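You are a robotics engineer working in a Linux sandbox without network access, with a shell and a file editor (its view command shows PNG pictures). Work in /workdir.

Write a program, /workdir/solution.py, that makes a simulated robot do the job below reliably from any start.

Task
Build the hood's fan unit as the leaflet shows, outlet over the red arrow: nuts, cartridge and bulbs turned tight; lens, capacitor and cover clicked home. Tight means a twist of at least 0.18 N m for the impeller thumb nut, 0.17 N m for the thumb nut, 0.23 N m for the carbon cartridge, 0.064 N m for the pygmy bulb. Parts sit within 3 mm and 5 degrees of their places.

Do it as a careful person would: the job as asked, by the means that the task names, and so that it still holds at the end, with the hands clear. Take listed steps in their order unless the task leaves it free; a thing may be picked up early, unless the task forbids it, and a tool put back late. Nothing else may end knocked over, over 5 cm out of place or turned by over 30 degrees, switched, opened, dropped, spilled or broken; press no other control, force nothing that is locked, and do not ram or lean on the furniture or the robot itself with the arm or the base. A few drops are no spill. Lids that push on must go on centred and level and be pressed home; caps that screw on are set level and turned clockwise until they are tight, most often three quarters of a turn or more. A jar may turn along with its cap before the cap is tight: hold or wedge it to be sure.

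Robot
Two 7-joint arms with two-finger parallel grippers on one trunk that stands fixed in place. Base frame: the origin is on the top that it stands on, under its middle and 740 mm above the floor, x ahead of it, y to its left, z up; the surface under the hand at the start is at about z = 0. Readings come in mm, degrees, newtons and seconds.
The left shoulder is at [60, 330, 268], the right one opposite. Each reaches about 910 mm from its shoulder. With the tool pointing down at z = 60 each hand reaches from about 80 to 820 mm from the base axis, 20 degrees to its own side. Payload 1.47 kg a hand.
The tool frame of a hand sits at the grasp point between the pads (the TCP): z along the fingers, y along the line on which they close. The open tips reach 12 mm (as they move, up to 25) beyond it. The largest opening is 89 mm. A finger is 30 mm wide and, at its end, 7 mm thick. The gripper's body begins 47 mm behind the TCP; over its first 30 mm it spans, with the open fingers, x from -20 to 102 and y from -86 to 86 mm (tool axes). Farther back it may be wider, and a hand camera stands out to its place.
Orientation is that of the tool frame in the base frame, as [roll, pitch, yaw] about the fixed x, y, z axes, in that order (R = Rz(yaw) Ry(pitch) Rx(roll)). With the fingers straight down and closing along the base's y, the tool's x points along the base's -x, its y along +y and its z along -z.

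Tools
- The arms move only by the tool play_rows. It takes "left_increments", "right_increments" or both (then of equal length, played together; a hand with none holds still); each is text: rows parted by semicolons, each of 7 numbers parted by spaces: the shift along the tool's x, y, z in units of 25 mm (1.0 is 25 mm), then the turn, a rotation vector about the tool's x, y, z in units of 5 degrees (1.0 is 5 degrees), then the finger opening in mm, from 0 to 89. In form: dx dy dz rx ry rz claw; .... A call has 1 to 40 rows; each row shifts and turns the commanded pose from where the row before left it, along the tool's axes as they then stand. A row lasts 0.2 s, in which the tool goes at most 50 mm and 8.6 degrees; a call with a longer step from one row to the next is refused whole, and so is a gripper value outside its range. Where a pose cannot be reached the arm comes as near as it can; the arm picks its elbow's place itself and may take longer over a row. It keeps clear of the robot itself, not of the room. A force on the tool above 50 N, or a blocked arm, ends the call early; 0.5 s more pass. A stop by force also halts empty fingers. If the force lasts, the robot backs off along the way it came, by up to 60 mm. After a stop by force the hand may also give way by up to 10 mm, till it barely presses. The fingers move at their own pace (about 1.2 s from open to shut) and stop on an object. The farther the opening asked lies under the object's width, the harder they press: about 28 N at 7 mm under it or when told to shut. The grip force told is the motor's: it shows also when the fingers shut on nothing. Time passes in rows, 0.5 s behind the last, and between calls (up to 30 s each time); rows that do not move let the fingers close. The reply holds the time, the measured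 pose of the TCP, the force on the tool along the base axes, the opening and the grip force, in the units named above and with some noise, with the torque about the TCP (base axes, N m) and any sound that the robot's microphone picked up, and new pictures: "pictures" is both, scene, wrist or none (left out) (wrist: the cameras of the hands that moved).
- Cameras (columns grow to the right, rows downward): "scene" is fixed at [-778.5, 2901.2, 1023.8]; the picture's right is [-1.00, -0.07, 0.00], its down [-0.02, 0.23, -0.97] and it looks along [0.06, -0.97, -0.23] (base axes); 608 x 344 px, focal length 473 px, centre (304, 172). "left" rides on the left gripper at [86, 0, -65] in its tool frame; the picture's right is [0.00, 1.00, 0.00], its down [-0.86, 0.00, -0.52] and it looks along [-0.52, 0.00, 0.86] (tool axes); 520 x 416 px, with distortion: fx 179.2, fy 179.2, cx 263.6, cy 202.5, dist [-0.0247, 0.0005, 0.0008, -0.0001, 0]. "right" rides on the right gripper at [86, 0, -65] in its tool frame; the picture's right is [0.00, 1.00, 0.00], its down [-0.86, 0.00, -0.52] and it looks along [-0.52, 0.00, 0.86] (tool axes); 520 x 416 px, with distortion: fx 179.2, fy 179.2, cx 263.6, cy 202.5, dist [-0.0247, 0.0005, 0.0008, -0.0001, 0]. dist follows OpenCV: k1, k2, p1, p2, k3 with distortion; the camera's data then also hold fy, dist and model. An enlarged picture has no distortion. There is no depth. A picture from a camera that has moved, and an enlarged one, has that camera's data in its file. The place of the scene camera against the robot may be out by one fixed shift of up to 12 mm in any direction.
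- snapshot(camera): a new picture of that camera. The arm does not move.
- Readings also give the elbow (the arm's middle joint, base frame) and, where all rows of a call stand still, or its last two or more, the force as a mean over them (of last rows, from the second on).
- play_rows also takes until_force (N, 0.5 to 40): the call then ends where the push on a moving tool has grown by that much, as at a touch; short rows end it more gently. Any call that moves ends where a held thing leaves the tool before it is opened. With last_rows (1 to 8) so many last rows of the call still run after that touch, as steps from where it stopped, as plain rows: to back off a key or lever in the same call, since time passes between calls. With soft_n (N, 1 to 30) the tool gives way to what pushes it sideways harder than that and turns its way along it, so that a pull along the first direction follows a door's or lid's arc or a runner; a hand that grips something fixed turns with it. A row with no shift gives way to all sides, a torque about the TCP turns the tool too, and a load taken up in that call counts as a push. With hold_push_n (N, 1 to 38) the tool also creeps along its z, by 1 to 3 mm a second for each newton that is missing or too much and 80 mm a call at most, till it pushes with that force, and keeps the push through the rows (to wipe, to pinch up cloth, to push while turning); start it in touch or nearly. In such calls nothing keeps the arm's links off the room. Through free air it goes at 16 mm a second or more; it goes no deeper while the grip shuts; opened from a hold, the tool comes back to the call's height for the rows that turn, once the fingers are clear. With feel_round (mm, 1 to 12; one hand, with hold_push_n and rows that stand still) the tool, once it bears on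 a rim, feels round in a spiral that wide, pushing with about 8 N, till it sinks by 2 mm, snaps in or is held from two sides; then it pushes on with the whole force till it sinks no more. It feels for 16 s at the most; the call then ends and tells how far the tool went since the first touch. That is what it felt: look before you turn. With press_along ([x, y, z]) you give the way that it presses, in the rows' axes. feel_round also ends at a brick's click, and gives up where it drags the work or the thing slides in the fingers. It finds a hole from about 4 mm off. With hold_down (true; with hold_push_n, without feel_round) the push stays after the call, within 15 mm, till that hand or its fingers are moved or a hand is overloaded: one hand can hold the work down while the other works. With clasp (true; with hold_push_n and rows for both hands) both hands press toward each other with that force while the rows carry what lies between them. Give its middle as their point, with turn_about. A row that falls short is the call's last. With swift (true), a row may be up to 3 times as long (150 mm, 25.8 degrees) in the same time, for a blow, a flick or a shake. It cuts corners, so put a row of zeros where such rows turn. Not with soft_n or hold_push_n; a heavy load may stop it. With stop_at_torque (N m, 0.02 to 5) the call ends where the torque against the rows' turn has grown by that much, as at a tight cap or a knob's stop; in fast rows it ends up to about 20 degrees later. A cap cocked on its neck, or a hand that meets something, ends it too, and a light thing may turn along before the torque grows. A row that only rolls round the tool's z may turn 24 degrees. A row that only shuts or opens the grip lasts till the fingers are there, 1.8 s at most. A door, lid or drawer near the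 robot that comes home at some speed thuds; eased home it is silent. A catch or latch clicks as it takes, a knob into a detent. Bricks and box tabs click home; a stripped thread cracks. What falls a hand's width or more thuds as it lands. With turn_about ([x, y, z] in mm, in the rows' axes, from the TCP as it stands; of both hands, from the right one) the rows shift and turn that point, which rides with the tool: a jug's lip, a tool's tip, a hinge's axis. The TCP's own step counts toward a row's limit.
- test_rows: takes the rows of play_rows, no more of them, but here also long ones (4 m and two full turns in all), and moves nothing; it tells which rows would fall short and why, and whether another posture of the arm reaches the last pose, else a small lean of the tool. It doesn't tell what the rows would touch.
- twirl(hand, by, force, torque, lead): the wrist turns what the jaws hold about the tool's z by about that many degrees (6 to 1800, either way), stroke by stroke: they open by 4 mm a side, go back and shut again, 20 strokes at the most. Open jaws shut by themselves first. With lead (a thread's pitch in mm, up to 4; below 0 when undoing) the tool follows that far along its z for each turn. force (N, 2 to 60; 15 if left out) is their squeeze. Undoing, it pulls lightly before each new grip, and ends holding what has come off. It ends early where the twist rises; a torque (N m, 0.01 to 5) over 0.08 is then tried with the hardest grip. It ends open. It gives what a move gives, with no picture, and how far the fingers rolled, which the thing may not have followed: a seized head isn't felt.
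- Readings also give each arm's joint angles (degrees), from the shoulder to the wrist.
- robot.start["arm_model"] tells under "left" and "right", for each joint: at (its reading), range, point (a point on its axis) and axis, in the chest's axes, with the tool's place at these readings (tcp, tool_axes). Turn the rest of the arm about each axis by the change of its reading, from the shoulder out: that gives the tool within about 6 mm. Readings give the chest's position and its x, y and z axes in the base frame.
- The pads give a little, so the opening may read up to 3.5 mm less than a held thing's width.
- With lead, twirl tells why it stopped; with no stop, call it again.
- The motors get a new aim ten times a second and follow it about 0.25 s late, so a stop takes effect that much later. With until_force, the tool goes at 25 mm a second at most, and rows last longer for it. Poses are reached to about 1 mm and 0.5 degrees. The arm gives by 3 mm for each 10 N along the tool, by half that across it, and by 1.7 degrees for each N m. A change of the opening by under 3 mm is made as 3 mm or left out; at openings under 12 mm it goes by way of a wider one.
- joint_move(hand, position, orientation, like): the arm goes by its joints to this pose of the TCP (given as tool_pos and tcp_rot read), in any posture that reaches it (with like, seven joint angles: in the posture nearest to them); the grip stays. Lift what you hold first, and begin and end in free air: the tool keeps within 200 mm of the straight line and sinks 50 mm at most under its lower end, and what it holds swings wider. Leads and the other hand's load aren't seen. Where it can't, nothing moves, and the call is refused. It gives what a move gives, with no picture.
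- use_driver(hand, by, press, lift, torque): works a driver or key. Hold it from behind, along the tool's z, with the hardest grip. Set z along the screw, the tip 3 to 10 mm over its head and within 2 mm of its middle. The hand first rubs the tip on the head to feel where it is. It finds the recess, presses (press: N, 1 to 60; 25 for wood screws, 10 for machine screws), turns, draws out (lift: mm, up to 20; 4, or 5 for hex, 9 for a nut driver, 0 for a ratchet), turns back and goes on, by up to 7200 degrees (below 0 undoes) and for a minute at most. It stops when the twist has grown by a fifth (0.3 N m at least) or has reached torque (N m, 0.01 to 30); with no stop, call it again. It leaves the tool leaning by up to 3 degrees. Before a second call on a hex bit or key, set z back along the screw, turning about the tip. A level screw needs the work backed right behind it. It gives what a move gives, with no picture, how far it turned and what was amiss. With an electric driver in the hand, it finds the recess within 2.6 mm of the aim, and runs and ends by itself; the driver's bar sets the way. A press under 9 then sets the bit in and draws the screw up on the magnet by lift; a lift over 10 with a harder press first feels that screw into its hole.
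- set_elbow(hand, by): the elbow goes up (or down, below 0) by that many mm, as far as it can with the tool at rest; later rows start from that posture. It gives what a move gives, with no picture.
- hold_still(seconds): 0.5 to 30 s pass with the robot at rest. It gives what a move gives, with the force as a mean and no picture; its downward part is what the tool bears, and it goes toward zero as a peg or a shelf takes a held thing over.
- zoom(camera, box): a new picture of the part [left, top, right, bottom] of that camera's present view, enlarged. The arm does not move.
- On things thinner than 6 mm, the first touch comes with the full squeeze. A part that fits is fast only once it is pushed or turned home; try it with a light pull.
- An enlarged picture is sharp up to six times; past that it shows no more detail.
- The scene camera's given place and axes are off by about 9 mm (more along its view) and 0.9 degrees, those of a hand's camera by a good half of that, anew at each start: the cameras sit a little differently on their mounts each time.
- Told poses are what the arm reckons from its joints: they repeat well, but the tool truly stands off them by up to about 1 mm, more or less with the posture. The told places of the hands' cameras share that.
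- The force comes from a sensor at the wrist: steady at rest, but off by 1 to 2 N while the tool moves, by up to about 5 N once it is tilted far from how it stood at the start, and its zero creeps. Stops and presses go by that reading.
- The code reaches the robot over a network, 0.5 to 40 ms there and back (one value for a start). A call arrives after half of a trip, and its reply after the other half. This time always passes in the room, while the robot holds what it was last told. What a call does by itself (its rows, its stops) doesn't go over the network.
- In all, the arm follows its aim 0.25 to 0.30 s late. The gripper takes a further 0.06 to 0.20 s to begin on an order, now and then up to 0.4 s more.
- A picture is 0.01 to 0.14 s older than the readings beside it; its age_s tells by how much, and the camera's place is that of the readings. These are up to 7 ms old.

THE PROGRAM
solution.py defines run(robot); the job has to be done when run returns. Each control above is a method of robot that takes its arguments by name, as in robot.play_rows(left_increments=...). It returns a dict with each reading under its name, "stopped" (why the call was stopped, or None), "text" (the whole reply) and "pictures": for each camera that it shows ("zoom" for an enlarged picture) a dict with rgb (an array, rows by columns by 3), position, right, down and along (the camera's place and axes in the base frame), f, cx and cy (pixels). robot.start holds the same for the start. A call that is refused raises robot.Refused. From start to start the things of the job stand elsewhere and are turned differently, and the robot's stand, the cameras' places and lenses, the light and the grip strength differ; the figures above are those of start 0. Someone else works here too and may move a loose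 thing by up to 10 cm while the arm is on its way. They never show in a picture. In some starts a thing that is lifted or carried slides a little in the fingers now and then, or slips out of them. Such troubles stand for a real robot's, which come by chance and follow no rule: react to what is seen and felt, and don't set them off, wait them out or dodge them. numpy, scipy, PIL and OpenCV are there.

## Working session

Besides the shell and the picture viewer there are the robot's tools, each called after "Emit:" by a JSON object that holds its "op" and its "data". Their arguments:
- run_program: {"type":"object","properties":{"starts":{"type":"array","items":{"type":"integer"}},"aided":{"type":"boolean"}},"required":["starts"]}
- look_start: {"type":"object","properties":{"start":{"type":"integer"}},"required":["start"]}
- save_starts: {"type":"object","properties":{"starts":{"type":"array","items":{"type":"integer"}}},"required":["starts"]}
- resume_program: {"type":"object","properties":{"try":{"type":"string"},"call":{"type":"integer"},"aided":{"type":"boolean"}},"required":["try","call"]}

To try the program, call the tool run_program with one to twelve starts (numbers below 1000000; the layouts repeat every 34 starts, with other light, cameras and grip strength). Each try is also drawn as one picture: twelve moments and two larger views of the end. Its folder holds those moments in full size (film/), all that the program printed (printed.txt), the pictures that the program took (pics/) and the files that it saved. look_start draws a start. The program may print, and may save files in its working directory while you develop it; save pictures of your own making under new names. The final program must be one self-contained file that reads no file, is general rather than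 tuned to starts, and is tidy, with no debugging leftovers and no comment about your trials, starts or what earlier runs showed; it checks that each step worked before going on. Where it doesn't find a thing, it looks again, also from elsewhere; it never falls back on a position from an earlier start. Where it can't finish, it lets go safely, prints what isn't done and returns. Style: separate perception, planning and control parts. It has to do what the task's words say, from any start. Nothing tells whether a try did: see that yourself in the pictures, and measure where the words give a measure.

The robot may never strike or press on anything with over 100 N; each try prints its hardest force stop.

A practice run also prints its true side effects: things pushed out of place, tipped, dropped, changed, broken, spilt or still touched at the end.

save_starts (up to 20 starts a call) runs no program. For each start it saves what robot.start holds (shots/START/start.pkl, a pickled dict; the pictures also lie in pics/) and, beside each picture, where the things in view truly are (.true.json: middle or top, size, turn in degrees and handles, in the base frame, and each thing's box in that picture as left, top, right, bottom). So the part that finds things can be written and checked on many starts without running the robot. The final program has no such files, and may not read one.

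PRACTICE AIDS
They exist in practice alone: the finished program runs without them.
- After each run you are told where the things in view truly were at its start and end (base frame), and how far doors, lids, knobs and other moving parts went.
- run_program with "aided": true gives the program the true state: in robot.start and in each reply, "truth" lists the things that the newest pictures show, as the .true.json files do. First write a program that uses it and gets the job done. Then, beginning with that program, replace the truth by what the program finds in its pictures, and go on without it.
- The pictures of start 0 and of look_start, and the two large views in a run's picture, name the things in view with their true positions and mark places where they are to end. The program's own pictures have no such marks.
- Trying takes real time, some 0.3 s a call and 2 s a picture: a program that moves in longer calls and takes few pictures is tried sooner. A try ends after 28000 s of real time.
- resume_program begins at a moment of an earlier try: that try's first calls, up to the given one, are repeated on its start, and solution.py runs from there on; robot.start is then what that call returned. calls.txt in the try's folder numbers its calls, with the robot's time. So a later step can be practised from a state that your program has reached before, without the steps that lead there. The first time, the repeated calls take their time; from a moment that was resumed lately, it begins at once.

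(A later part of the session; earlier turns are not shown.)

```bash
cd /workdir; cat src/e_planning.py src/f_control.py
```

```text
# =============================================================================
# Planning: grasps, regrasps and routes
# =============================================================================

HANDS = ("left", "right")
LINK_RADIUS = 55.0
SAFE_HEIGHT = 290.0      # of the TCP, over everything
SURVEY_HEIGHT = 450.0    # of the camera
SURVEYS = [(340, {"right": (-640, -400, -160), "left": (800, 560, 320, 80)}),   # the camera's x, and its y at each stop
           (440, {"right": (-520, -280, -40), "left": (680, 440, 200)})]
SLACK = 9.0              # by how much the fingers open to go round a screwed part
REGRASP_COST = 9.0
EASY_COST = 8.0
CRAMPED_COST = 22.0
SETBACK_COST = 7.0
HANDOVER_COST = 3.0
BLIND_COST = 5.0
SIDE = {"left": 1, "right": -1}
COLUMN = Part("arm base", Shape([Round(64, 0, 16), Round(58, 16, 320)]))
MAST = Part("camera mast", Shape([Round(50, 0, 72), Block((155, 56), 72, 114, (-40, 0)), Round(26, 114, 700, (-50, 0))]))


def downward(yaw, lean=0.0):
    """The tool pointing down with its camera toward `yaw`, leaning back from it by `lean`."""
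    return turn(Z, yaw) @ turn(Y, -lean) @ turn(X, 180)


@lru_cache(maxsize=None)
def hand_outline(opening):
    """The hand's corners, and points on its surface about a centimetre apart."""
    shape = hand_shape(opening)[0]
    return np.concatenate([solid.corners for solid in shape.solids]), thinned(shape.surface, 10)


def thinned(points, step):
    return points[np.unique(np.round(points / step), axis=0, return_index=True)[1]]


class Room:
    """What stands on the table, as points, for questions of clearance."""

    def __init__(self, points):
        self.points, self.tree = points, cKDTree(points)

    def hand_gap(self, tool, opening):
        """The least distance from the hand to anything that rises above its lowest corner."""
        shape = hand_shape(opening)[0]
        lowest = apply(tool, hand_outline(opening)[0])[:, 2].min()
        if lowest < 1.0:
            return 0.0
        local = apply(inverse(tool), self.points[self.points[:, 2] > lowest - 1.0])
        local = local[(local > shape.low - 15).all(1) & (local < shape.high + 15).all(1)]
        return min(shape.distance(local).min(), 15.0) if len(local) else 15.0

    def gap(self, points, most):
        return min(self.tree.query(points, distance_upper_bound=most)[0].min(), points[:, 2].min(), most)

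    def hides(self, point, eye):
        return self.gap(np.linspace(point, eye, 25)[4:], 5) < 5

    def free_spots(self):
        """The roomiest places on the right, in the middle and on the left."""
        grid = np.stack(np.meshgrid(np.arange(150, 500, 20.0), np.arange(-500, 700, 20.0)), -1).reshape(-1, 2)
        score = np.minimum(cKDTree(self.points[:, :2]).query(grid)[0], 130) - 0.05 * np.abs(grid[:, 0] - 380)
        return [grid[np.argmax(np.where((grid[:, 1] >= low) & (grid[:, 1] < high), score, -99))]
                for low, high in ((-500, -200), (-200, 0), (0, 250), (250, 600))]


@dataclass
class Hold:
    """One way to hold a part at one place."""
    hand: str
    grasp: Grasp
    frame: np.ndarray   # the part, spun to where the grasp suits
    cost: float

    @property
    def tool(self):
        return self.frame @ self.grasp.frame


@dataclass
class Sweep:
    """A hand over a screwed part, and the rolls about its own z between which it is free."""
    hand: str
    tool: np.ndarray
    first: float
    last: float
    cost: float

    def roll(self, tool):
        return heading((inverse(self.tool) @ tool)[:2, 0])


def parking(hand):
    """Where a hand waits, with the bulge of its shoulder turned away from the work."""
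    return shift(-410, SIDE[hand] * 600, 340) @ downward(SIDE[hand] * 150)


def viewpoint(hand, x, y, z=SURVEY_HEIGHT):
    """The tool's pose that has the camera at this place, looking down and a little toward the middle."""
    tool = downward(SIDE[hand] * 90, 12)
    return shift(*(np.array([x, y, z]) - apply(tool, CAMERA[:3, 3]))) @ tool


class Planner:
    def __init__(self, kinematics):
        self.kinematics = kinematics
        self.fixtures = [Thing(MAST, pose()), *(Thing(COLUMN, shift(*arm.shoulder[:2])) for arm in kinematics.values())]
        self.bases = cKDTree([arm.shoulder[:2] for arm in kinematics.values()])
        self.setbacks = []   # hands and poses at which something went wrong
        self.idle = {}       # the arm that waits while each hand works
        for hand, other in zip(HANDS, HANDS[::-1]):
            arm = kinematics[other]
            self.idle[hand] = cKDTree(np.concatenate(arm.links(arm.postures([parking(other)])[0][0])))

    def nearest_base(self, place):
        return self.bases.data[self.bases.query(place)[1]]

    def self_gap(self, hand, joints, tool):
        """How far the forearm and the hand keep from the rest of the robot."""
        upper, fore = self.kinematics[hand].links(joints)
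        corners, skin = hand_outline(FULL_OPENING)
        gripper = apply(tool, np.r_[corners, skin[::4]])
        bases = self.bases.query(gripper[:, :2])[0] - np.interp(gripper[:, 2], (80, 170), (79, 67))
        return min(self.idle[hand].query(fore)[0].min() - 2 * LINK_RADIUS, bases.min(),
                   *(tree.query(gripper)[0].min() - LINK_RADIUS for tree in (self.idle[hand], cKDTree(upper))))

    def spare_room(self, hand, joints, tool, room):
        """How far the arm keeps from the room and from the robot itself."""
        fore = self.kinematics[hand].links(joints)[1]
        return min(room.gap(fore[3:], LINK_RADIUS + 30) - LINK_RADIUS + 8, self.self_gap(hand, joints, tool), 30)

    def posture_costs(self, hand, tools, room, rise=0.0):
        """What it costs the arm to stand at each pose, and `rise` above it."""
        arm = self.kinematics[hand]
        costs = np.full(len(tools), np.inf)
        near = np.flatnonzero([np.linalg.norm(apply(t, [0, 0, -247]) - arm.shoulder) < 725 for t in tools])
        if len(near):
            tools = np.asarray(tools)[near]
            joints, cost = arm.postures(tools)
            if rise:
                cost = np.maximum(cost, arm.postures(shift(z=rise) @ tools)[1])
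            for i in np.flatnonzero(np.isfinite(cost)):
                spare = self.spare_room(hand, joints[i], tools[i], room)
                costs[near[i]] = cost[i] + (8 * (1 - spare / 30) ** 2 if spare > 6 else np.inf)
        return costs

    @staticmethod
    def crowding(room, tool, opening):
        gap = room.hand_gap(tool, opening)
        if gap > 1.5:
            gap = min(gap, room.hand_gap(shift(z=25) @ tool, opening))
        return 12 * (1 - gap / 15) ** 3 if gap > 1.5 else np.inf

    def holds(self, grasps, symmetry, frame, room, rise=40.0, in_view=None):
        """The best hold for each hand and grasp on a part at this place, if possible with a point in view."""
        best = {}
        for grasp in grasps:
            tools = frame @ np.array(symmetry) @ grasp.frame
            spins = np.flatnonzero((np.abs(tools[:, 2, 1]) < 0.55) & (tools[:, 2, 2] < -0.3))
            awkward = np.array([self.crowding(room, tool, grasp.opening) + 15 * abs(tool[2, 1]) for tool in tools[spins]])
            spins, awkward = spins[awkward < np.inf], awkward[awkward < np.inf]
            if in_view is not None:
                awkward += [BLIND_COST * room.hides(in_view, apply(tool, CAMERA[:3, 3]) + rise * Z) for tool in tools[spins]]
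            for hand in HANDS if len(spins) else ():
                costs = (grasp.cost + awkward + self.posture_costs(hand, tools[spins], room, rise)
                         + [SETBACK_COST * self.setbacks_near(hand, tool) for tool in tools[spins]])
                if costs.min() < np.inf:
                    best[hand, grasp] = Hold(hand, grasp, frame @ symmetry[spins[costs.argmin()]], costs.min())
        return best

    def setbacks_near(self, hand, tool):
        return sum(hand == other and math.dist(tool[:3, 3], failed[:3, 3]) < 25
                   and np.linalg.norm(rotation_vector(inverse(failed) @ tool)) < 25 for other, failed in self.setbacks)

    def stopovers(self, part, grasps, room):
        """The holds at each of the places where a part could be set down on its way."""
        found = []
        for spot, rest in itertools.product(room.free_spots(), part.rests):
            round_part = part.symmetry is ROUND and rest[2, 2] > 0.9
            for yaw in range(0, 1 if round_part else 360, 45):
                frame = shift(*spot) @ turn(Z, yaw) @ rest
                if room.gap(apply(frame, part.shape.surface[::5]) + 12 * Z, 12) >= 11.5:
                    found.append(self.holds(grasps, part.symmetry, frame, room))
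        return found

    def resting_place(self, part, hold, room):
        """A pose in which a part can be set down without a change of hold: a roomy one, or else where it was."""
        key = hold.hand, hold.grasp
        options = [holds[key] for holds in self.stopovers(part, [hold.grasp], room) if key in holds]
        return min(options, key=lambda option: option.cost, default=hold).frame

    def transfer(self, thing, goal, rise, room):
        """The next pick and place toward the goal: two holds, and whether the second is at the goal."""
        def cheapest(holds):
            return min([(hold.cost + onward[key][0], i, key) for i, (key, hold) in enumerate(holds.items())
                        if key in onward], default=(np.inf, 0, None))

        part = thing.part
        picks = self.holds(part.grasps, part.symmetry, thing.frame, room, in_view=thing.middle)
        if not any(hold.cost < EASY_COST for hold in picks.values()):
            picks |= self.holds(part.last_resorts, part.symmetry, thing.frame, room, in_view=thing.middle)
        goals = self.holds(part.grasps, part.symmetry, goal, room, rise)
        onward = {key: (hold.cost, hold) for key, hold in goals.items()}
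        if picks and goals and cheapest(picks)[0] > REGRASP_COST + EASY_COST:
            best = [hold.grasp for holds in (picks, goals) for hold in sorted(holds.values(), key=lambda hold: hold.cost)[:6]]
            stopovers = self.stopovers(part, dict.fromkeys(best + part.grasps * (len(part.rests) > 2)), room)
            for _ in range(3):
                for holds in stopovers:
                    rest = cheapest(holds)[0] + REGRASP_COST
                    for key, hold in holds.items():
                        if rest + hold.cost < onward.get(key, (np.inf,))[0]:
                            onward[key] = rest + hold.cost, hold
        key = cheapest(picks)[2]
        return key and (picks[key], onward[key][1], onward[key][1] is goals.get(key))

    def is_cramped(self, plate):
        """Whether the arms' bases leave no fair way to fit one of the parts, with the plate at this pose."""
        things = [Thing(PLATE, plate), *self.fixtures]
        for seat in STEPS:
            part, goal = seat.part, plate @ seat.frame
            if self.bases.query(goal[:2, 3])[0] < 200:
                room = Room(np.concatenate([thing.surface() for thing in things]))
                needs = [(part.grasps, part.symmetry), *[(pressing(part.shape.high[2]), ROUND)] * seat.clicks]
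                for grasps, symmetry in needs:
                    if not any(hold.cost < CRAMPED_COST for hold in self.holds(grasps, symmetry, goal, room).values()):
                        return True
            things.append(Thing(part, goal))
        return False

    def plate_shift(self, plate, room):
        """A short slide of the plate that gives all its seats room: the hold on it and the slide; or None."""
        def distance(slide):
            return self.bases.query([(slide @ plate.frame @ seat.frame)[:2, 3] for seat in STEPS])[0].min()

        slides = [shift(*polar(length, angle)) for length in (42, 34, 26) for angle in range(0, 360, 15)]
        slides = [slide for slide in slides if room.tree.query(apply(slide, plate.surface()))[0].min() > 8]
        whole = Room(np.r_[room.points, plate.surface()[plate.surface()[:, 2] > 45]])
        holds = self.holds(PLATE.grasps, PLATE.symmetry, plate.frame, whole)
        for slide in sorted(slides, key=distance, reverse=True)[:4]:
            after = self.holds(PLATE.grasps, PLATE.symmetry, slide @ plate.frame, room)
            options = [(holds[key].cost + after[key].cost, holds[key]) for key in holds if key in after]
            if options and not self.is_cramped(slide @ plate.frame):
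                return min(options, key=lambda option: option[0])[1], slide
        return None

    def wrist_centred(self, hand, tool):
        """The pose rolled about its own z until the wrist is in the middle of its range."""
        arm = self.kinematics[hand]
        tools = [tool @ turn(Z, roll) for roll in range(0, 360, 30)]
        joints, costs = arm.postures(tools)
        best = np.argmin(costs + np.abs(joints[:, 6]) / 100)
        return tools[best] @ turn(Z, -joints[best, 6] * np.sign(arm.axes[6] @ arm.tool[:3, 2]))

    def sweep(self, hand, tool, opening, room, rise):
        """The widest swing that a hand can make about the tool's z, or None."""
        middle, rolls = self.wrist_centred(hand, tool), np.arange(-150.0, 151.0, 10.0)
        tools = [middle @ turn(Z, roll) for roll in rolls]
        costs = self.posture_costs(hand, tools, room, rise)
        clear = [cost < 2 * EASY_COST and room.hand_gap(tool, opening) > 2.5 for tool, cost in zip(tools, costs)]
        runs = [[i for i, _ in run] for free, run in itertools.groupby(enumerate(clear), lambda pair: pair[1]) if free]
        run = max(runs, key=len, default=[])
        return Sweep(hand, middle, rolls[run[0]], rolls[run[-1]], np.mean(costs[run]) + 60 / len(run)) if len(run) > 4 else None

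    def calibration_sweep(self, hand, plate, room):
        """Where a hand can best turn about itself over the plate."""
        options = []
        for x, y in itertools.product((-110, 0, 110), (-90, 0, 90)):
            sweep = self.sweep(hand, pose(apply(plate.frame, [x, y, 155])) @ downward(0), FULL_OPENING, room, 100)
            if sweep:
                options.append((sweep.cost + np.hypot(x, y) / 100 + max(240 + sweep.first - sweep.last, 0) / 10, sweep))
        return min(options, key=lambda option: option[0], default=(0, None))[1]

    def lookouts(self, target, eyes, room):
        """For each place of the camera that is in reach: the cost, hand and pose that best show `target`."""
        found = []
        for eye in eyes:
            tools = [shift(*(eye - apply(downward(yaw), CAMERA[:3, 3]))) @ downward(yaw) for yaw in range(0, 360, 30)]
            slants = [(lambda p: p[:2] / p[2])(apply(inverse(tool @ CAMERA), target)) for tool in tools]
            tools = [tool for tool, (x, y) in zip(tools, slants)
                     if abs(x) < 0.5 and -0.75 < y < 0.2 and room.hand_gap(tool, FULL_OPENING) >= 15]
            options = [(cost + BLIND_COST * room.hides(target, eye), hand, tool) for hand in HANDS if tools
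                       for cost, tool in zip(self.posture_costs(hand, tools, room), tools) if cost < np.inf]
            found += sorted(options, key=lambda option: option[0])[:1]
        return sorted(found, key=lambda option: option[0])

    def clear_above(self, hand, tool):
        """A pose over `tool` that is high enough to pass everything, drawn away from the other arm as needed."""
        arm = self.kinematics[hand]
        middle = np.array([400, SIDE[hand] * 200])
        for share in np.arange(0, 1.01, 0.1):
            aside = share * (middle - tool[:2, 3])
            above = [shift(*aside, z) @ tool for z in np.arange(max(SAFE_HEIGHT - tool[2, 3], 0), -1, -30)[:4]]
            joints, costs = arm.postures(above)
            best = np.argmax(costs < costs.min() + 3)
            if costs[best] < EASY_COST and self.self_gap(hand, joints[best], above[best]) > 45:
                return above[best]
        return shift(*middle, SAFE_HEIGHT) @ downward(heading(tool[:2, 1]) + 90)

    def route(self, hand, start, joints, end, body, clearance, room):
        """Tool poses from `start` to `end`, as low as `body` (points in the tool frame) can pass; or None."""
        arm = self.kinematics[hand]
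        ends = np.array([start[:2, 3], end[:2, 3]]) - arm.shoulder[:2]
        if np.linalg.norm(rotation_vector(inverse(start) @ end)) + math.dist(*ends) < 5:
            return [end]
        if angle_between(*ends) > 115:
            return None
        steps = np.linspace(joints, arm.postures([end])[0][0], 16)
        headings = np.unwrap([heading(arm.joint_points(q)[1][:2, 1]) for q in steps], period=360)
        swept = headings[-1] - headings[0]
        yaw = swept + wrap(heading(end[:2, 1]) - heading(start[:2, 1]) - swept)
        lean = rotation_vector(inverse(turn(Z, yaw) @ start) @ end)

        shares = np.linspace(0, 1, int(max(math.dist(*ends) / 15, abs(yaw) / 6, np.linalg.norm(lean) / 6)) + 2)
        track = ends[0] + shares[:, None] * (ends[1] - ends[0])
        first, last = np.minimum(np.linalg.norm(ends, axis=1), 330)
        least = np.interp(shares, (0, 0.25, 0.75, 1), (first, max(first, last), max(first, last), last))
        track = arm.shoulder[:2] + unit(track) * np.maximum(np.linalg.norm(track, axis=1), least)[:, None]
        level = [shift(*at) @ turn(Z, s * yaw) @ pose(rotation=start[:3, :3]) @ twist(np.r_[0, 0, 0, s * lean])
                 for at, s in zip(track, shares)]
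        lowest = clearance - min(apply(tool, body)[:, 2].min() for tool in level)
        for height in max(min(start[2, 3], end[2, 3]), lowest) + np.arange(0, 280, 20):
            path = [shift(z=height) @ tool for tool in level]
            if (all(room.gap(apply(tool, body), 16) >= (16 if 0.1 < s < 0.9 else 8) for tool, s in zip(path, shares))
                    and self.forearm_passes(arm, path[::4], room)):
                return path + [end]
        return None

    @staticmethod
    def forearm_passes(arm, tools, room):
        joints, costs = arm.postures(tools)
        return all(room.gap(arm.links(q)[1][3:], LINK_RADIUS) >= LINK_RADIUS for q in joints[np.isfinite(costs)])


# =============================================================================
# Control: one arm, its gripper and its camera
# =============================================================================

class Trouble(Exception):
    """A step did not go as it should."""


class Link:
    """The robot, with its latest readings."""

    def __init__(self, robot):
        self.robot, self.readings = robot, robot.start
        self.clicked = False   # whether a catch has been heard

    def call(self, tool, **arguments):
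        try:
            reply = getattr(self.robot, tool)(**arguments)
        except self.robot.Refused as refusal:
            raise Trouble(f"{tool} was refused: {refusal}") from None
        if "left_tool_pos" in reply:
            self.readings = reply
            self.clicked |= any("snap" in line or "click" in line for line in reply["text"].splitlines() if "heard" in line)
        return reply


ROW_SHIFT, ROW_TURN, MOST_ROWS = 25.0, 5.0, 40


class Arm:
    def __init__(self, link, hand):
        self.link, self.hand = link, hand
        start = link.readings
        chest = pose(start["chest position"], np.array(start["chest axes"]).T)
        self.kinematics = Kinematics(start["arm_model"][hand], chest)
        lens = start["pictures"][hand]
        self.focal, self.centre = lens["f"], np.array([lens["cx"], lens["cy"]])
        self.size = np.array(np.shape(lens["rgb"])[1::-1])
        self.eye, self.blinds = Eye(), []
        self.aim = self.tool        # the commanded pose
        self.grip = FULL_OPENING    # the commanded opening

    def reading(self, name):
        return np.array(self.link.readings[f"{self.hand}_{name}"], float)

    @property
    def tool(self):
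        return pose(self.reading("tool_pos"), Rotation.from_euler("xyz", self.reading("tcp_rot"), True).as_matrix())

    @property
    def joints(self):
        return self.reading("joint angles")

    @property
    def width(self):
        return float(self.reading("width"))

    def rows(self, path, step, turn_step):
        """Rows along a path of poses, each at most `step` mm and `turn_step` degrees long."""
        knots = [self.aim, *path]
        turns = [rotation_vector(inverse(a) @ b) for a, b in zip(knots, knots[1:])]
        places = np.array([knot[:3, 3] for knot in knots])
        lengths = np.maximum(np.linalg.norm(np.diff(places, axis=0), axis=1) / step,
                             np.linalg.norm(turns, axis=1) / turn_step)
        marks = np.r_[0, np.cumsum(lengths + 1e-6)]
        rows, before = [], self.aim
        for mark in np.linspace(0, marks[-1], int(marks[-1] - 1e-3) + 2)[1:]:
            i = min(np.searchsorted(marks, mark) - 1, len(turns) - 1)
            share = (mark - marks[i]) / (marks[i + 1] - marks[i])
            after = pose(places[i] + share * (places[i + 1] - places[i]),
                         (knots[i] @ twist(np.r_[0, 0, 0, share * turns[i]]))[:3, :3])
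            change, before = inverse(before) @ after, after
            rows.append(np.r_[change[:3, 3] / ROW_SHIFT, rotation_vector(change) / ROW_TURN])
        return rows

    def increments(self, rows):
        text = ";".join(" ".join(f"{value:.6f}" for value in (*row, self.grip)) for row in rows)
        return {f"{self.hand}_increments": text}

    def play(self, rows, **options):
        """Play rows; returns the last reply."""
        for first in range(0, len(rows), MOST_ROWS):
            batch = rows[first:first + MOST_ROWS]
            reply = self.link.call("play_rows", **self.increments(batch), **options)
            for row in batch:
                self.aim = self.aim @ twist(np.r_[row[:3] * ROW_SHIFT, row[3:] * ROW_TURN])
            if reply["stopped"] or "out of reach" in reply["text"] or "hold_push_n" in options:
                self.aim = self.tool
                break
        return reply

    def move(self, *path, step=42.0, turn_step=8.0, still=1, **options):
        return self.play(self.rows(path, step, turn_step) + [np.zeros(6)] * still, **options)

    def go(self, *path, **options):
        """A move through free air, which has to arrive."""
        reply = self.move(*path, **options)
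        if reply["stopped"] or np.linalg.norm(self.tool[:3, 3] - path[-1][:3, 3]) > 6:
            raise Trouble(f"the {self.hand} arm did not get through: {reply['stopped'] or 'out of reach'}")

    def reaches(self, *path):
        stretch = 1 + len(self.rows(path, 42.0, 8.0)) // MOST_ROWS
        reply = self.link.call("test_rows", **self.increments(self.rows(path, 42.0 * stretch, 8.0 * stretch)))
        if "short by" in reply["text"]: log("test_rows", reply["text"][reply["text"].find("(row"):][:150])
        return "short by" not in reply["text"]

    def jump(self, tool, like=None):
        """Go by the joints, into the easiest posture or one `like` another. Returns whether there was a way."""
        joints = self.kinematics.postures([tool], like)[0][0]
        angles = Rotation.from_matrix(tool[:3, :3]).as_euler("xyz", degrees=True)
        try:
            reply = self.link.call("joint_move", hand=self.hand, position=tool[:3, 3].tolist(),
                                   orientation=angles.tolist(), like=joints.tolist())
        except Trouble:
            return False
        self.aim = tool
        if reply["stopped"]:
            self.aim = self.tool
            raise Trouble(f"the {self.hand} arm was stopped: {reply['stopped']}")
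        return True

    def settle(self, tool):
        """Come to a pose as closely as the arm's steps allow, unless something is felt in the way."""
        self.go(tool, step=5.0, until_force=7)
        for _ in range(2):
            error = tool[:3, 3] - self.tool[:3, 3]
            if np.abs(error[:2]).max() < 0.62 and abs(error[2]) < 0.9:
                break
            self.go(pose(np.where(np.abs(error) > 0.55, error, 0)) @ self.aim)
        self.aim = tool

        self.grip = float(np.clip(opening, 0, FULL_OPENING))
        return self.play([np.zeros(6)] * 2)

    def holding(self):
        """Whether something keeps the fingers from the opening asked."""
        return self.width > self.grip + 1.5

    def twist(self):
        return self.reading("ft_torque")[2]

    def roll(self, angle, pitch=0.0, pace=23.5, still=0, **options):
        """Turn about the tool's z, following a thread of this pitch."""
        count = int(abs(angle) / pace) + 1
        row = np.r_[0, 0, pitch * angle / 360 / ROW_SHIFT, 0, 0, angle / ROW_TURN] / count
        return self.play([row] * count + [np.zeros(6)] * still, **options)

    def lower(self, height, force, step=2.5):
        """Go straight down to this height, or until the push has grown by `force`."""
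        return self.move(shift(z=height - self.tool[2, 3]) @ self.aim, step=step, until_force=force, still=0)

    def feel_round(self, width):
        """Feel for a hole below what the hand holds."""
        down = -self.aim[2, :3]
        return self.play([np.zeros(6)] * 3, hold_push_n=8, feel_round=width, press_along=down.tolist())

    def picture(self, box):
        reply = self.link.call("zoom", camera=self.hand, box=[float(value) for value in box])
        hand = Thing(Part("hand", hand_shape(round(self.width))[1]), self.tool)
        return Picture(reply["pictures"]["zoom"], self.eye, [hand, *self.blinds])

    def look_at(self, points, border=10.0):
        """An enlarged picture that takes in these points, and `border` mm around them."""
        local = apply(inverse(self.tool @ CAMERA @ self.eye.mount), points)
        depth = np.maximum(local[:, 2:], 30)
        slant = local[:, :2] / depth
        low = np.maximum(self.centre + self.focal * (slant - border / depth).min(0), 0)
        high = np.minimum(self.centre + self.focal * (slant + border / depth).max(0), self.size)
        half = self.size / 2 * np.clip(((high - low) / self.size).max(), 1 / 6, 1)
        middle = np.clip((low + high) / 2, half, self.size - half)
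        return self.picture([*(middle - half), *(middle + half)])

    def tiles(self):
        """Four enlarged pictures of all that the camera sees ahead of the hand."""
        step = 0.32 * self.size
        corners = [np.array([self.centre[0] + i * step[0], j * step[1]]) for i in (-1, 0) for j in (0, 1)]
        return [self.picture([*corner, *(corner + step)]) for corner in corners]
```

```bash
cd /workdir; cat src/c_perception.py
```

```text
# =============================================================================
# Perception: fitting the models' edges to pictures
# =============================================================================

HUES = {"wood": (0, 0), "beige": (-0.11, -0.12), "grey": (-0.18, -0.25), "blue": (-0.5, -0.62),
        "yellow": (0.02, 0.62), "orange": (0.4, 0.12), "red": (0.55, -0.2)}   # red-green and green-blue, from the wood's


@dataclass
class Eye:
    """What has been learnt about a hand's camera."""
    mount: np.ndarray = field(default_factory=pose)                                # how it sits off its told place
    wood: np.ndarray = field(default_factory=lambda: np.array([0.18, 0.29]))       # the table's hue in its pictures

    def learn_wood(self, pictures):
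        hues = np.concatenate([picture.hues()[::5, ::5, :2].reshape(-1, 2) for picture in pictures])
        for reach in (0.16, 0.1, 0.06):
            self.wood = np.median(hues[np.linalg.norm(hues - self.wood, axis=1) < reach], axis=0)


class Picture:
    """An undistorted picture. `blinds` are the parts of the robot that may stand in its way."""

    def __init__(self, data, eye, blinds):
        u, _, v = np.linalg.svd(np.array([data["right"], data["down"], data["along"]]).T)
        self.told = pose(data["position"], u @ v)
        self.eye, self.blinds = eye, blinds
        self.rgb, self.focal = np.asarray(data["rgb"]), data["f"]
        self.centre = np.array([data["cx"], data["cy"]]) - 0.5
        self.size = np.array(self.rgb.shape[1::-1])

    @property
    def camera(self):
        return self.told @ self.eye.mount

    @cached_property
    def tones(self):
        return cv2.GaussianBlur(np.sqrt(self.rgb.astype(np.float32) / 255 + 0.01), (0, 0), 0.9)

    def hues(self):
        """Red against green, green against blue, and brightness, as logarithms."""
        r, g, b = cv2.split(np.log(cv2.GaussianBlur(self.rgb.astype(np.float32), (0, 0), 1.2) + 6))
        return np.dstack([r - g, g - b, (r + g + b) / 3])

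    @cached_property
    def colours(self):
        """A mask for each named colour, and one of the edges."""
        hues = self.hues()
        nearest = np.argmin([np.sum((hues[..., :2] - np.float32(self.eye.wood + hue)) ** 2, -1) for hue in HUES.values()], 0)
        masks = {name: nearest == i for i, name in enumerate(HUES)}
        light = hues[..., 2] - np.median(hues[masks["wood"], 2] if masks["wood"].mean() > 0.05 else hues[..., 2] - 0.3)
        masks["dark"] = masks["grey"] & (light < -0.3) | (nearest < 3) & (light < -0.55)
        masks["pale"] = (masks["grey"] + 0.5 * masks["beige"]) * (light > -0.35)
        masks["table"] = masks["wood"] + 0.5 * masks["beige"]
        masks["any"] = np.ones_like(masks["wood"])
        slope = np.linalg.norm(np.dstack([cv2.Sobel(self.tones, -1, *order) / 8 for order in ((1, 0), (0, 1))]), axis=2)
        masks["edge"] = cv2.dilate(np.uint8(slope > 0.014), np.ones((5, 5)))
        return {name: np.uint8(255.0 * mask) for name, mask in masks.items()}

    def meet(self, pixels, height):
        """Where the rays through some pixels come down to a height."""
        rays = np.c_[(pixels - self.centre) / self.focal, np.ones(len(pixels))] @ self.camera[:3, :3].T
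        return self.camera[:3, 3] + rays * (self.camera[2, 3] - height) / np.maximum(-rays[:, 2:], 0.1)

    def uncovered(self, things, height):
        """A mask of the pixels that show nothing of the things above a height."""
        grid = np.stack(np.meshgrid(*(np.arange(2, size, 5) for size in self.size)), -1)
        ground = self.meet(grid.reshape(-1, 2), height)
        free = np.ones(len(ground), bool)
        for thing in things:
            free[free] = ~thing.hides(ground[free], self.camera[:3, 3], 2.0)
        return cv2.resize(np.uint8(255 * free.reshape(grid.shape[:2])), tuple(self.size), interpolation=cv2.INTER_NEAREST)

    def project(self, points):
        """Pixels and depths of points in the base frame."""
        local = apply(inverse(self.camera), points)
        depth = local[..., 2]
        return local[..., :2] / np.maximum(depth, 1.0)[..., None] * self.focal + self.centre, depth

    def shows(self, points, others=(), margin=1.0):
        """Which points lie in the picture, with neither the robot nor one of `others` in front."""
        pixels, depth = self.project(points)
        shown = (depth > 20) & (pixels > 3).all(1) & (pixels < self.size - 4).all(1)
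        for thing in (*self.blinds, *others):
            if not thing.part.shape.clear and shown.any():
                shown[shown] = ~thing.hides(points[shown], self.camera[:3, 3], margin)
        return shown

    def edge_peaks(self, pixels, normals, reach, count=4):
        """Offsets and strengths of the strongest edges along each normal."""
        steps = np.arange(-reach - 1, reach + 1.01, 0.5)
        tangents = normals[:, ::-1] * [-1, 1]
        profile = 0
        for aside in (-1.5, 0, 1.5):
            grid = (pixels[:, None] + steps[:, None] * normals[:, None] + aside * tangents[:, None]).astype(np.float32)
            profile = profile + cv2.remap(self.tones, grid, None, cv2.INTER_LINEAR, None, cv2.BORDER_REPLICATE) / 3
        slope = np.linalg.norm(profile[:, 2:] - profile[:, :-2], axis=2)
        before, here, after = slope[:, :-2], slope[:, 1:-1], slope[:, 2:]
        strengths = np.where((here > before) & (here >= after), here, 0)
        offsets = steps[2:-2] + 0.25 * (before - after) / np.minimum(before - 2 * here + after, -1e-9)
        best = np.argsort(-strengths, axis=1)[:, :count]
        return np.take_along_axis(offsets, best, 1), np.take_along_axis(strengths, best, 1)


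def visible_edges(picture, things, others):
    """Points and tangents, in the base frame, of the edges of `things` that the picture should show."""
    eye, found = picture.camera[:3, 3], []
    for thing in things:
        points, tangents = thing.part.shape.edges(apply(inverse(thing.frame), eye))
        points, tangents = apply(thing.frame, points), tangents @ thing.frame[:3, :3].T
        shown = picture.shows(points, others)
        shown &= np.linalg.norm(np.cross(tangents, unit(points - eye)), axis=1) > 0.3
        for blind in things:
            if not blind.part.shape.clear and shown.any():
                shown[shown] = ~blind.hides(points[shown], eye, -0.15)
        found.append((points[shown], tangents[shown]))
    return np.concatenate([f[0] for f in found]), np.concatenate([f[1] for f in found])


@dataclass
class Fit:
    motion: np.ndarray   # takes the things from where they were thought to be to where they are seen
    support: float       # share of the expected edge points that were found
    points: int          # number of expected edge points


LEVEL = np.array([1.0, 1.0, 0.0, 0.0, 0.0, 0.0])
YAW = np.array([0.0, 0.0, 0.0, 0.0, 0.0, 1.0])
ASKEW = np.array([0.0, 0.0, 1.0, 2.5, 2.5, 0.0])
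FAINTNESS = 0.75   # share of a clear thing's edges that show at best
FINE = (1.2, 0.8, 0.5, 0.4, 0.3, 0.3)
COARSE = (7, 6, 5, 4, 3, 2, *FINE)
SEARCH = (6, 5, 4, 3, 2.5, 2, 1.5, 1.2, 1.2)


def fit_edges(pictures, things, pivot, freedom, spreads=FINE, others=(), mount_freedom=np.zeros(6)):
    """Move `things` as one body until their edges lie on those in the pictures.

    `freedom` tells by how much they may be off along and about the axes of `pivot`, and
    `mount_freedom` the same for the camera. Edges are sought within each of `spreads` in turn.
    """
    sigma = np.maximum(np.r_[freedom, mount_freedom], 1e-4)
    state, mount, edges = np.zeros(12), pictures[0].eye.mount, {}
    motion, found, expected = pose(), 0, 0
    for step, spread in enumerate(spreads):
        normal, pull = np.diag(sigma ** -2.0), -state * sigma ** -2.0
        moved, found, expected = motion @ pivot, 0, 0
        for picture in pictures:
            if step in (0, len(spreads) - 4):
                points, tangents = visible_edges(picture, [Thing(t.part, motion @ t.frame) for t in things], others)
                edges[picture] = apply(inverse(motion), points), tangents @ motion[:3, :3]
            points, tangents = apply(motion, edges[picture][0]), edges[picture][1] @ motion[:3, :3].T
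            if len(points) < 3:
                continue
            camera = picture.camera
            pixels, depth = picture.project(points)
            normals = unit(picture.project(points + 0.1 * tangents)[0] - pixels)[:, ::-1] * [-1, 1]
            scale = picture.focal / np.maximum(depth, 20)
            window = np.maximum(0.6 * spread * scale, 0.8)
            offsets, strengths = picture.edge_peaks(pixels, normals, int(min(40, 2.5 * window.max() + 1)))
            weights = np.minimum(strengths, 0.04) * (strengths > 0.008) * np.exp(-0.5 * (offsets / window[:, None]) ** 2)
            total = weights.sum(1)
            error = (weights * offsets).sum(1) / (total + 1e-9)
            weight = 0.2 * total / (total + 0.01) / window ** 2
            outward = np.einsum("ij,ij->i", normals, pixels - picture.centre) / picture.focal
            gradient = np.c_[normals, -outward] * scale[:, None] @ camera[:3, :3].T
            jacobian = np.hstack([sign * block @ frame[:3, :3] for sign, frame in ((1, moved), (-1, camera))
                                  for block in (gradient, np.radians(np.cross(points - frame[:3, 3], gradient)))])
            normal += jacobian.T @ (jacobian * weight[:, None])
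            pull += jacobian.T @ (weight * error)
            found, expected = found + np.sum(total > 0.008), expected + len(points)
        state += np.linalg.solve(normal, pull) * (1.3 if spread > 1 else 1.0)
        motion = pivot @ twist(state[:6]) @ inverse(pivot)
        if mount_freedom.any():
            pictures[0].eye.mount = mount @ twist(state[6:])
    return Fit(motion, found / max(expected, 1) / (FAINTNESS if things[0].part.shape.clear else 1), expected)


# =============================================================================
# Perception: finding things on the table
# =============================================================================

CELL, STOREY, HIGHEST_CHARTED = 3.0, 6.0, 135.0


def spread_out(points, count):
    """So many of the points, each as far as can be from those before it."""
    chosen, distance = [], np.linalg.norm(points - points.mean(0), axis=1) + 1e6
    while len(chosen) < min(count, len(points)):
        chosen.append(points[distance.argmax()])
        distance = np.minimum(distance, np.linalg.norm(points - chosen[-1], axis=1))
    return np.array(chosen)


@lru_cache(maxsize=None)
def template(part, rest):
    """A part from above: points that show each of its colours, points on its outline, and points just outside it."""
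    back, surface = inverse(part.spills[rest]), apply(part.spills[rest], part.shape.surface)
    step, margin = 1.0 + part.shape.reach / 200, 5.0 + part.shape.reach / 40
    axes = [np.arange(low - 2 * margin, high + 2 * margin, step) for low, high in zip(surface.min(0)[:2], surface.max(0))]
    tops = np.stack(np.meshgrid(*axes, [0.0]), -1)[:, :, 0]
    for z in np.arange(1, surface[:, 2].max(), 2 * step):
        tops[part.shape.distance(apply(back, (tops * [1, 1, 0] + z * Z).reshape(-1, 3))).reshape(tops.shape[:2]) < 0, 2] = z
    depth = step * ndimage.distance_transform_edt(tops[..., 2])
    gap, nearest = ndimage.distance_transform_edt(tops[..., 2] == 0, step, return_indices=True)
    tops[..., 2] = tops[(*nearest, 2)]
    low = tops[..., 2] < HIGHEST_CHARTED
    main, *others = part.colours
    flat = tops.reshape(-1, 3)
    inside = {main: np.r_[spread_out(tops[low & (depth > 1.9) & (depth < 5)], 32), spread_out(tops[low & (depth > 2.9)], 16)]}
    for colour in others:
        points = flat[part.shape.solids[part.colours[colour]].distance(apply(back, flat)) < -0.1]
        if len(points):
            inside[colour] = spread_out(points[points[:, 2] > points[:, 2].max() - 1], 16)
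    return inside, spread_out(tops[low & (depth == step)], 36), spread_out(tops[low & (np.abs(gap - margin) < step)], 36)


class Chart:
    """The table from above: which share of the pictures shows a colour at each cell and height.

    `table` and `region` are pairs of corners. Neither the room beyond the table counts, nor the known things
    where they rise above `floor`, the height at which parts are sought.
    """

    def __init__(self, pictures, table, region=None, floor=0.0):
        self.pictures, self.table, self.floor, self.border = pictures, np.array(table, float), floor, 90
        low, high = np.clip(table if region is None else region, *table)
        self.corner = low - self.border * CELL
        self.size = ((high - low) / CELL).astype(int) + 2 * self.border + 1
        self.masks = [picture.uncovered(picture.blinds, floor) for picture in pictures]
        self.known, self.counts = [], {}

    def add(self, things):
        self.masks = [mask & picture.uncovered(things, self.floor + 3) for picture, mask in zip(self.pictures, self.masks)]
        self.known, self.counts = [*self.known, *things], {}

    def places(self, cells):
        return self.corner + CELL * np.asarray(cells)

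    def cells(self, places):
        return np.round((places[..., :2] - self.corner) / CELL).astype(int).clip(0, self.size - 1)

    def count(self, colour, storey):
        """The colour's share at each cell; for "any", whether the cell is seen."""
        if (colour, storey) not in self.counts:
            total, seen, height = np.zeros(self.size, np.float32), np.zeros(self.size, np.float32), storey * STOREY
            for picture, mask in zip(self.pictures, self.masks):
                eye, view = picture.camera[:3, 3], picture.meet(picture.size * [[0, 0], [0, 1], [1, 0], [1, 1]], height)
                table = self.table + (eye[:2] - self.table) * height / eye[2]
                low, high = self.cells(np.clip([view.min(0)[:2], view.max(0)[:2]], *table))
                if (high > low).all() and eye[2] > height + 20:
                    lens = np.c_[np.diag([picture.focal, picture.focal, 0])[:, :2], [*picture.centre, 1]]
                    plane = np.c_[CELL * np.eye(4)[:, [1, 0]], [*self.places(low), height, 1]]
                    for sums, image in ((total, picture.colours[colour] & mask), (seen, mask)):
                        sums[low[0]:high[0], low[1]:high[1]] += cv2.warpPerspective(
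                            image, lens @ inverse(picture.camera)[:3] @ plane, tuple((high - low)[::-1]),
                            flags=cv2.INTER_LINEAR | cv2.WARP_INVERSE_MAP)
            self.counts[colour, storey] = np.float16(total / np.maximum(seen, 255))
        return self.counts[colour, storey]

    def shares(self, colour, points, cells):
        """The colour's share at each of the points, as seen from each of the cells."""
        offsets = np.round(points[:, :2] / CELL).astype(int) @ [self.size[1], 1]
        storeys = np.round(points[:, 2] / STOREY).astype(int)
        return np.array([self.count(colour, storey).take(cells + offset) for offset, storey in zip(offsets, storeys)],
< truncated lines 268-279 >
...ur, points, unseen):
            return self.shares(colour, points, live) + unseen * (1 - self.shares("any", points, live))

        inside, rim, ring = template(part, rest)
        main, reach = next(iter(inside)), np.linalg.norm(ring[:, :2], axis=1).max()
        stride = 1 + int(reach / 130)
        grid = np.stack(np.meshgrid(*(np.arange(self.border, size - self.border, stride) for size in self.size)), -1)
        cells = grid.reshape(-1, 2) @ [self.size[1], 1]
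        span = 360 / (len(part.symmetry) if abs(part.spills[rest][2, 2]) > 0.99 else 1)
        found = []
        for yaw in np.arange(0, span, np.clip(np.degrees(4.5 / reach), 2, 15)):
            frame = shift(z=self.floor) @ turn(Z, yaw)
            live = cells[self.shares(main, apply(frame, inside[main][-5:]), cells).mean(0) > 0.3]
            shares = [shown(colour, apply(frame, points), 0.2).mean(0) for colour, points in inside.items()]
            score = np.prod(shares, 0) ** (1 / len(shares))
            live, score = live[score > 0.3], score[score > 0.3]
            if self.floor:
                score *= shown("edge", apply(frame, rim), 0.3).mean(0)
            else:
                score *= np.max([shown("table", apply(frame, ring * [1, 1, up]), 0.75) for up in (0, 1)], 0).mean(0) ** 2
            found.append(np.c_[score, self.places(np.transpose(np.divmod(live, self.size[1]))), np.full(len(live), yaw)])
        found, best = np.concatenate(found), []
        while len(best) < count and len(found):
            score, x, y, yaw = found[found[:, 0].argmax()]
            best.append((score, shift(x, y, self.floor) @ turn(Z, yaw) @ part.spills[rest], (x, y)))
            turned = (np.abs(wrap(found[:, 3] - yaw, span)) > 35) & (sum(math.dist((x, y), b[2]) < reach for b in best) < 4)
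            found = found[(np.hypot(found[:, 1] - x, found[:, 2] - y) > 0.8 * reach) | turned]
        return [entry[:2] for entry in best]


def overlap(first, second):
    """Whether two things claim the same part of the table."""
    if np.linalg.norm(first.middle - second.middle) > first.part.shape.reach + second.part.shape.reach:
        return False
    return any((b.part.shape.distance(apply(inverse(b.frame), a.surface())) < 0).mean() > 0.25
               for a, b in ((first, second), (second, first)))


def locate(pictures, thing, doubt, spreads, others=(), leeway=0.0):
    """Slide a thing on its floor until it matches the pictures; with `leeway`, raise and tilt it too. Returns the fit."""
    pictures = [picture for picture in pictures if picture.shows(thing.surface()[::20]).any()] or pictures[:1]
    spins_freely = thing.part.symmetry is ROUND and abs(thing.frame[2, 2]) > 0.9
    freedom = doubt * LEVEL + YAW * (not spins_freely) * np.degrees(doubt / min(thing.part.shape.reach, 60))
    fit = fit_edges(pictures, [thing], pose(thing.middle), freedom + leeway * ASKEW, spreads, others)
    thing.frame = fit.motion @ thing.frame
    return fit


def colour_share(pictures, colour, thing, others):
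    """The share of a thing's upper half that shows in a colour; None if it is mostly out of sight."""
    points = thing.surface()
    points = points[points[:, 2] > thing.middle[2]]
    points, seen = points[::1 + len(points) // 150], []
    for picture in pictures:
        columns, rows = np.round(picture.project(points[picture.shows(points, others)])[0].T).astype(int)
        seen.extend(picture.colours[colour][rows, columns] / 255)
    return np.mean(seen) if len(seen) > 0.4 * len(points) else None


def sightings(chart, part, count=1):
    """Likely places for a part that the known things leave free, as (merit, thing), best first."""
    tries = 4 * count + 3
    guesses = [guess for rest in range(len(part.rests)) for guess in chart.guesses(part, rest, tries + 4)]
    if part is BULB:
        frames = [thing.frame @ nest for thing in chart.known if thing.part is HOLDER for nest in NESTS]
        guesses += [((colour_share(chart.pictures, "pale", Thing(BULB, frame), chart.known) or 0) ** 2, frame) for frame in frames]
    guesses = [(score, Thing(part, frame)) for score, frame in sorted(guesses, key=lambda guess: -guess[0])]
    guesses = [(score, thing) for score, thing in guesses if not any(overlap(thing, other) for other in chart.known)]
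    rated = []
    for score, thing in guesses[:tries]:
        fit = locate(chart.pictures, thing, 4, SEARCH, chart.known)
        rated.append((score * fit.support * fit.points / (fit.points + 8), thing))
    return sorted(rated, key=lambda entry: -entry[0])


def trial(pictures, part, frame, others, leeway):
    """Fit a part from a first guess. Returns how well its edges and its colour bear that out, and the thing."""
    thing = Thing(part, frame)
    fit = locate(pictures, thing, 5, (7, *SEARCH, 0.8), others, leeway)
    colour = colour_share(pictures, next(iter(part.colours)), thing, others) or 0.0
    return fit.support * fit.points / (fit.points + 20) * min(colour / 0.6, 1) - 0.012 * leeway, thing


def end_hues(picture, thing, others):
    """How far from the wood's toward blue the hue is on the thing's nearer end and on its farther end."""
    shape, hues, found = thing.part.shape, picture.hues(), []
    eye = apply(inverse(thing.frame), picture.camera[:3, 3])
    face = 0.8 * shape.high[:2] * np.stack(np.meshgrid(*[np.linspace(-1, 1, 9)] * 2), -1).reshape(-1, 2)
    face = face[shape.distance(np.c_[face, np.full(len(face), shape.middle[2])]) < -2.3]
    ends = sorted((0.0, shape.high[2]), key=lambda z: abs(z - eye[2]))
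    for z, other in (ends, ends[::-1]):
        points = np.c_[face, np.full(len(face), z)]
        passing = points + (points - eye) * (other - z) / (z - eye[2])
        points = apply(thing.frame, points[(np.abs(passing[:, :2]) > shape.high[:2] + 3).any(1)])
        behind = picture.meet(picture.project(points)[0], 0.0) if shape.clear else points
        columns, rows = np.round(picture.project(points[picture.shows(behind, others, 4.0)])[0].T).astype(int)
        found.append(picture.eye.wood.sum() - np.median(hues[rows, columns, :2].sum(1)) if len(rows) > 12 else np.nan)
    return found


def uprightness(picture, thing, others):
    """From -1 to 1: whether a lens or a capacitor has its top where it is thought to be.

    The lens tints the table more where it is seen through its closed top; the capacitor's top isn't blue.
    """
    facing = unit(picture.camera[:3, 3] - thing.middle) @ thing.frame[:3, 2]
    near, far = end_hues(picture, thing, others)
    top_is_near = (near - far + 0.11) / 0.08 if thing.part.shape.clear else (0.6 - near) / 0.3
    return np.sign(facing) * np.clip(np.nan_to_num(top_is_near), -1, 1) * (abs(facing) > 0.35)


# =============================================================================
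# Perception: what stands where
# =============================================================================

CONVINCING = 0.27        # merit of a sighting
WORK_AREA = 625.0        # how far from the plate parts are sought
NEIGHBOURHOOD = 200.0    # how far from its last place a part is sought first
FALL_REACH = 150.0       # how far from the hand a fallen part is sought
CLUTTER_HEIGHT = 42.0    # taken for whatever isn't known
FLOORS = (0.0, PLATE_TOP, 20.0, 63.8, 102.0, 106.1, 128.9)   # the table, the plate, and the tops of what is built on it


class World:
    def __init__(self, fixtures):
        self.fixtures, self.table = fixtures, np.array([(-150, -900), (850, 1100)])
        self.plate, self.loose, self.clutter = None, [], np.empty((0, 3))
        self.mounted = {}   # for each seat, the part's pose in the plate's frame

    def assembly(self):
        mounted = [Thing(seat.part, self.plate.frame @ frame) for seat, frame in self.mounted.items()]
        return [self.plate, *mounted] if self.plate else []

    def mount(self, thing, seat):
        """Count a part as fitted."""
        spin = heading(thing.frame[:2, 0]) - heading((self.plate.frame @ seat.frame)[:2, 0])
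        self.loose.remove(thing)
        self.mounted[seat] = seat.frame @ turn(Z, spin)

    def things(self, *without):
        return [thing for thing in (*self.assembly(), *self.loose, *self.fixtures) if thing not in without]

    def room(self, *without):
        return Room(np.concatenate([self.clutter, *(thing.surface() for thing in self.things(*without))]))

    def missing(self):
        """The parts of the stock whose place isn't known, with their number."""
        return Counter({part: count for group in STOCK for part, count in group.items()}) - Counter(
            thing.part for thing in self.things())

    def find_plate(self, pictures):
        self.table = Chart(pictures, self.table).wooden_top()
        found = sightings(Chart(pictures, self.table, self.table + [[150], [-150]]), PLATE)
        log("plate sighted", [(round(m, 2), t.middle.round()) for m, t in found[:2]])
        self.plate = found[0][1] if found else None

    def follow_plate(self, pictures):
        """Search for the plate if it isn't seen in its place, and take over its pose if it has moved."""
        def match(frame):
            self.plate.frame = frame
            fit = fit_edges(pictures, self.assembly(), frame, 5 * LEVEL + 3 * YAW, (9, 8, *SEARCH), self.loose)
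            log("plate match", (fit.motion @ frame - before)[:2, 3], fit.support, fit.points)
            return fit.support, fit.motion @ frame

        before = self.plate.frame
        matches = [match(before)]
        if matches[0][0] < 0.6:
            chart = Chart(pictures, self.table, before[:2, 3] + [[-130], [130]])
            matches += [match(thing.frame) for _, thing in sightings(chart, PLATE)[:3]]
        support, frame = max(matches, key=lambda entry: entry[0])
        moved = np.linalg.norm(apply(frame, PLATE.shape.surface) - apply(before, PLATE.shape.surface), axis=1).max()
        self.plate.frame = frame if support > 0.45 and moved > 3.5 else before

    def find_on_guide(self, pictures, thing, seat):
        """Measure how far a part has gone down its guide. Returns whether it was seen there."""
        goal, best = self.plate.frame @ seat.frame, (0.0, None)
        goal = goal @ turn(Z, heading(thing.frame[:2, 0]) - heading(goal[:2, 0]))
        for height in np.arange(0, seat.entry + 3, 4):
            trial = Thing(thing.part, shift(z=height) @ goal)
            fit = fit_edges(pictures, [trial], trial.frame, [0.5, 0.5, 2.5, 0, 0, 0], (3, 2, 1.5, *FINE), self.things(thing))
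            log("on guide", height, (fit.motion @ trial.frame - goal)[:3, 3], fit.support, fit.points)
            if fit.support > best[0] + 0.05:
                best = fit.support, fit.motion @ trial.frame
            if best[0] > 0.75:
                break
        if best[0] > 0.45:
            thing.frame = best[1]
        return best[0] > 0.45

    def confirm(self, pictures, thing, doubt, spreads):
        """Refine a thing's place. Returns whether it is there, or None if the pictures don't tell."""
        others, before = self.things(thing), thing.frame
        fit = locate(pictures, thing, doubt, spreads, others)
        bare = colour_share(pictures, "wood", thing, others)
        log("confirm", thing.part.name, (thing.frame - before)[:2, 3], fit.support, fit.points, bare)
        there = None if bare is None else bool(fit.support > 0.36 + 0.15 * bare)
        if not there:
            thing.frame = before
        return there

    def review(self, pictures, place=None):
        """Forget the things that have gone, and search for those that are missing: round a place, or everywhere."""
        middle, reach = (self.plate.middle, WORK_AREA) if place is None else (place, NEIGHBOURHOOD)
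        for thing in [thing for thing in self.loose if np.abs(thing.middle - middle)[:2].max() < reach]:
            if self.confirm(pictures, thing, 4, SEARCH) is False:
                self.loose.remove(thing)
        chart = Chart(pictures, self.table, middle[:2] + [[-reach], [reach]])
        chart.add(self.things())
        for group in STOCK:
            missing, found = self.missing(), []
            seen = [entry for part in group if part in missing for entry in sightings(chart, part, missing[part])]
            log("sighted", [(t.part.name, round(float(m), 2), *t.middle[:2].round().tolist()) for m, t in seen if m > 0.2])
            for merit, thing in sorted(seen, key=lambda entry: -entry[0]):
                if merit > CONVINCING and thing.part in self.missing() and not any(overlap(thing, other) for other in found):
                    found.append(thing)
                    self.loose.append(thing)
            chart.add(found)
        if place is None:
            self.clutter = self.unexplained(chart)

    def find_fallen(self, pictures, place, part):
        """Search round a place for a part that may lie any way up, on the table or on and against other things."""
        others, room, rated = self.things(), self.room(), []
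        for floor in FLOORS:
            chart = Chart(pictures, self.table, place[:2] + [[-FALL_REACH], [FALL_REACH]], floor)
            chart.add(others)
            guesses = [guess for rest in range(len(part.spills)) for guess in chart.guesses(part, rest, 4)]
            things = [Thing(part, frame) for _, frame in sorted(guesses, key=lambda guess: -guess[0])]
            things = [thing for thing in things if room.gap(thing.surface(), 12) < 12][:8]
            rated += [trial(pictures, part, thing.frame, others, leeway) for thing in things for leeway in (0, 5)]
        rated = [(merit, thing) for merit, thing in rated
                 if room.gap(thing.surface(), 6) < 6 and not any(overlap(thing, other) for other in others)]
        merit, thing = max(rated, key=lambda entry: entry[0], default=(0, None))
        if merit > CONVINCING and part.symmetry is not ROUND and thing.frame[2, 2] < 0.999:
            spun = [thing.frame @ turn(Z, angle) for angle in np.arange(0, 360 / len(part.symmetry), 15)]
            merit, thing = max([trial(pictures, part, frame, others, 3) for frame in spun], key=lambda entry: entry[0])
        log("fallen", [(round(float(m), 2), t.middle.round().tolist(), round(float(angle_between(t.frame[:3, 2], Z)))) for m, t in [(merit, thing), *sorted(rated, key=lambda e: -e[0])[:5]] if t])
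        if merit > 0.4:
            self.loose.append(thing)

    def unexplained(self, chart):
        """Points that stand for what is on the table but isn't known."""
        odd = ndimage.binary_opening(chart.count("any", 2) - chart.count("table", 2) > 0.7, np.ones((2, 2)))
        places = chart.places(2 * np.argwhere(odd[::2, ::2]))
        known = cKDTree(np.concatenate([thing.surface()[:, :2] for thing in self.things()]))
        places = places[(known.query(places)[0] > 22) & (np.clip(places, *(self.table + [[25], [-25]])) == places).all(1)]
        return np.concatenate([np.c_[places, np.full(len(places), z)] for z in np.arange(CLUTTER_HEIGHT, 0, -14)])
```

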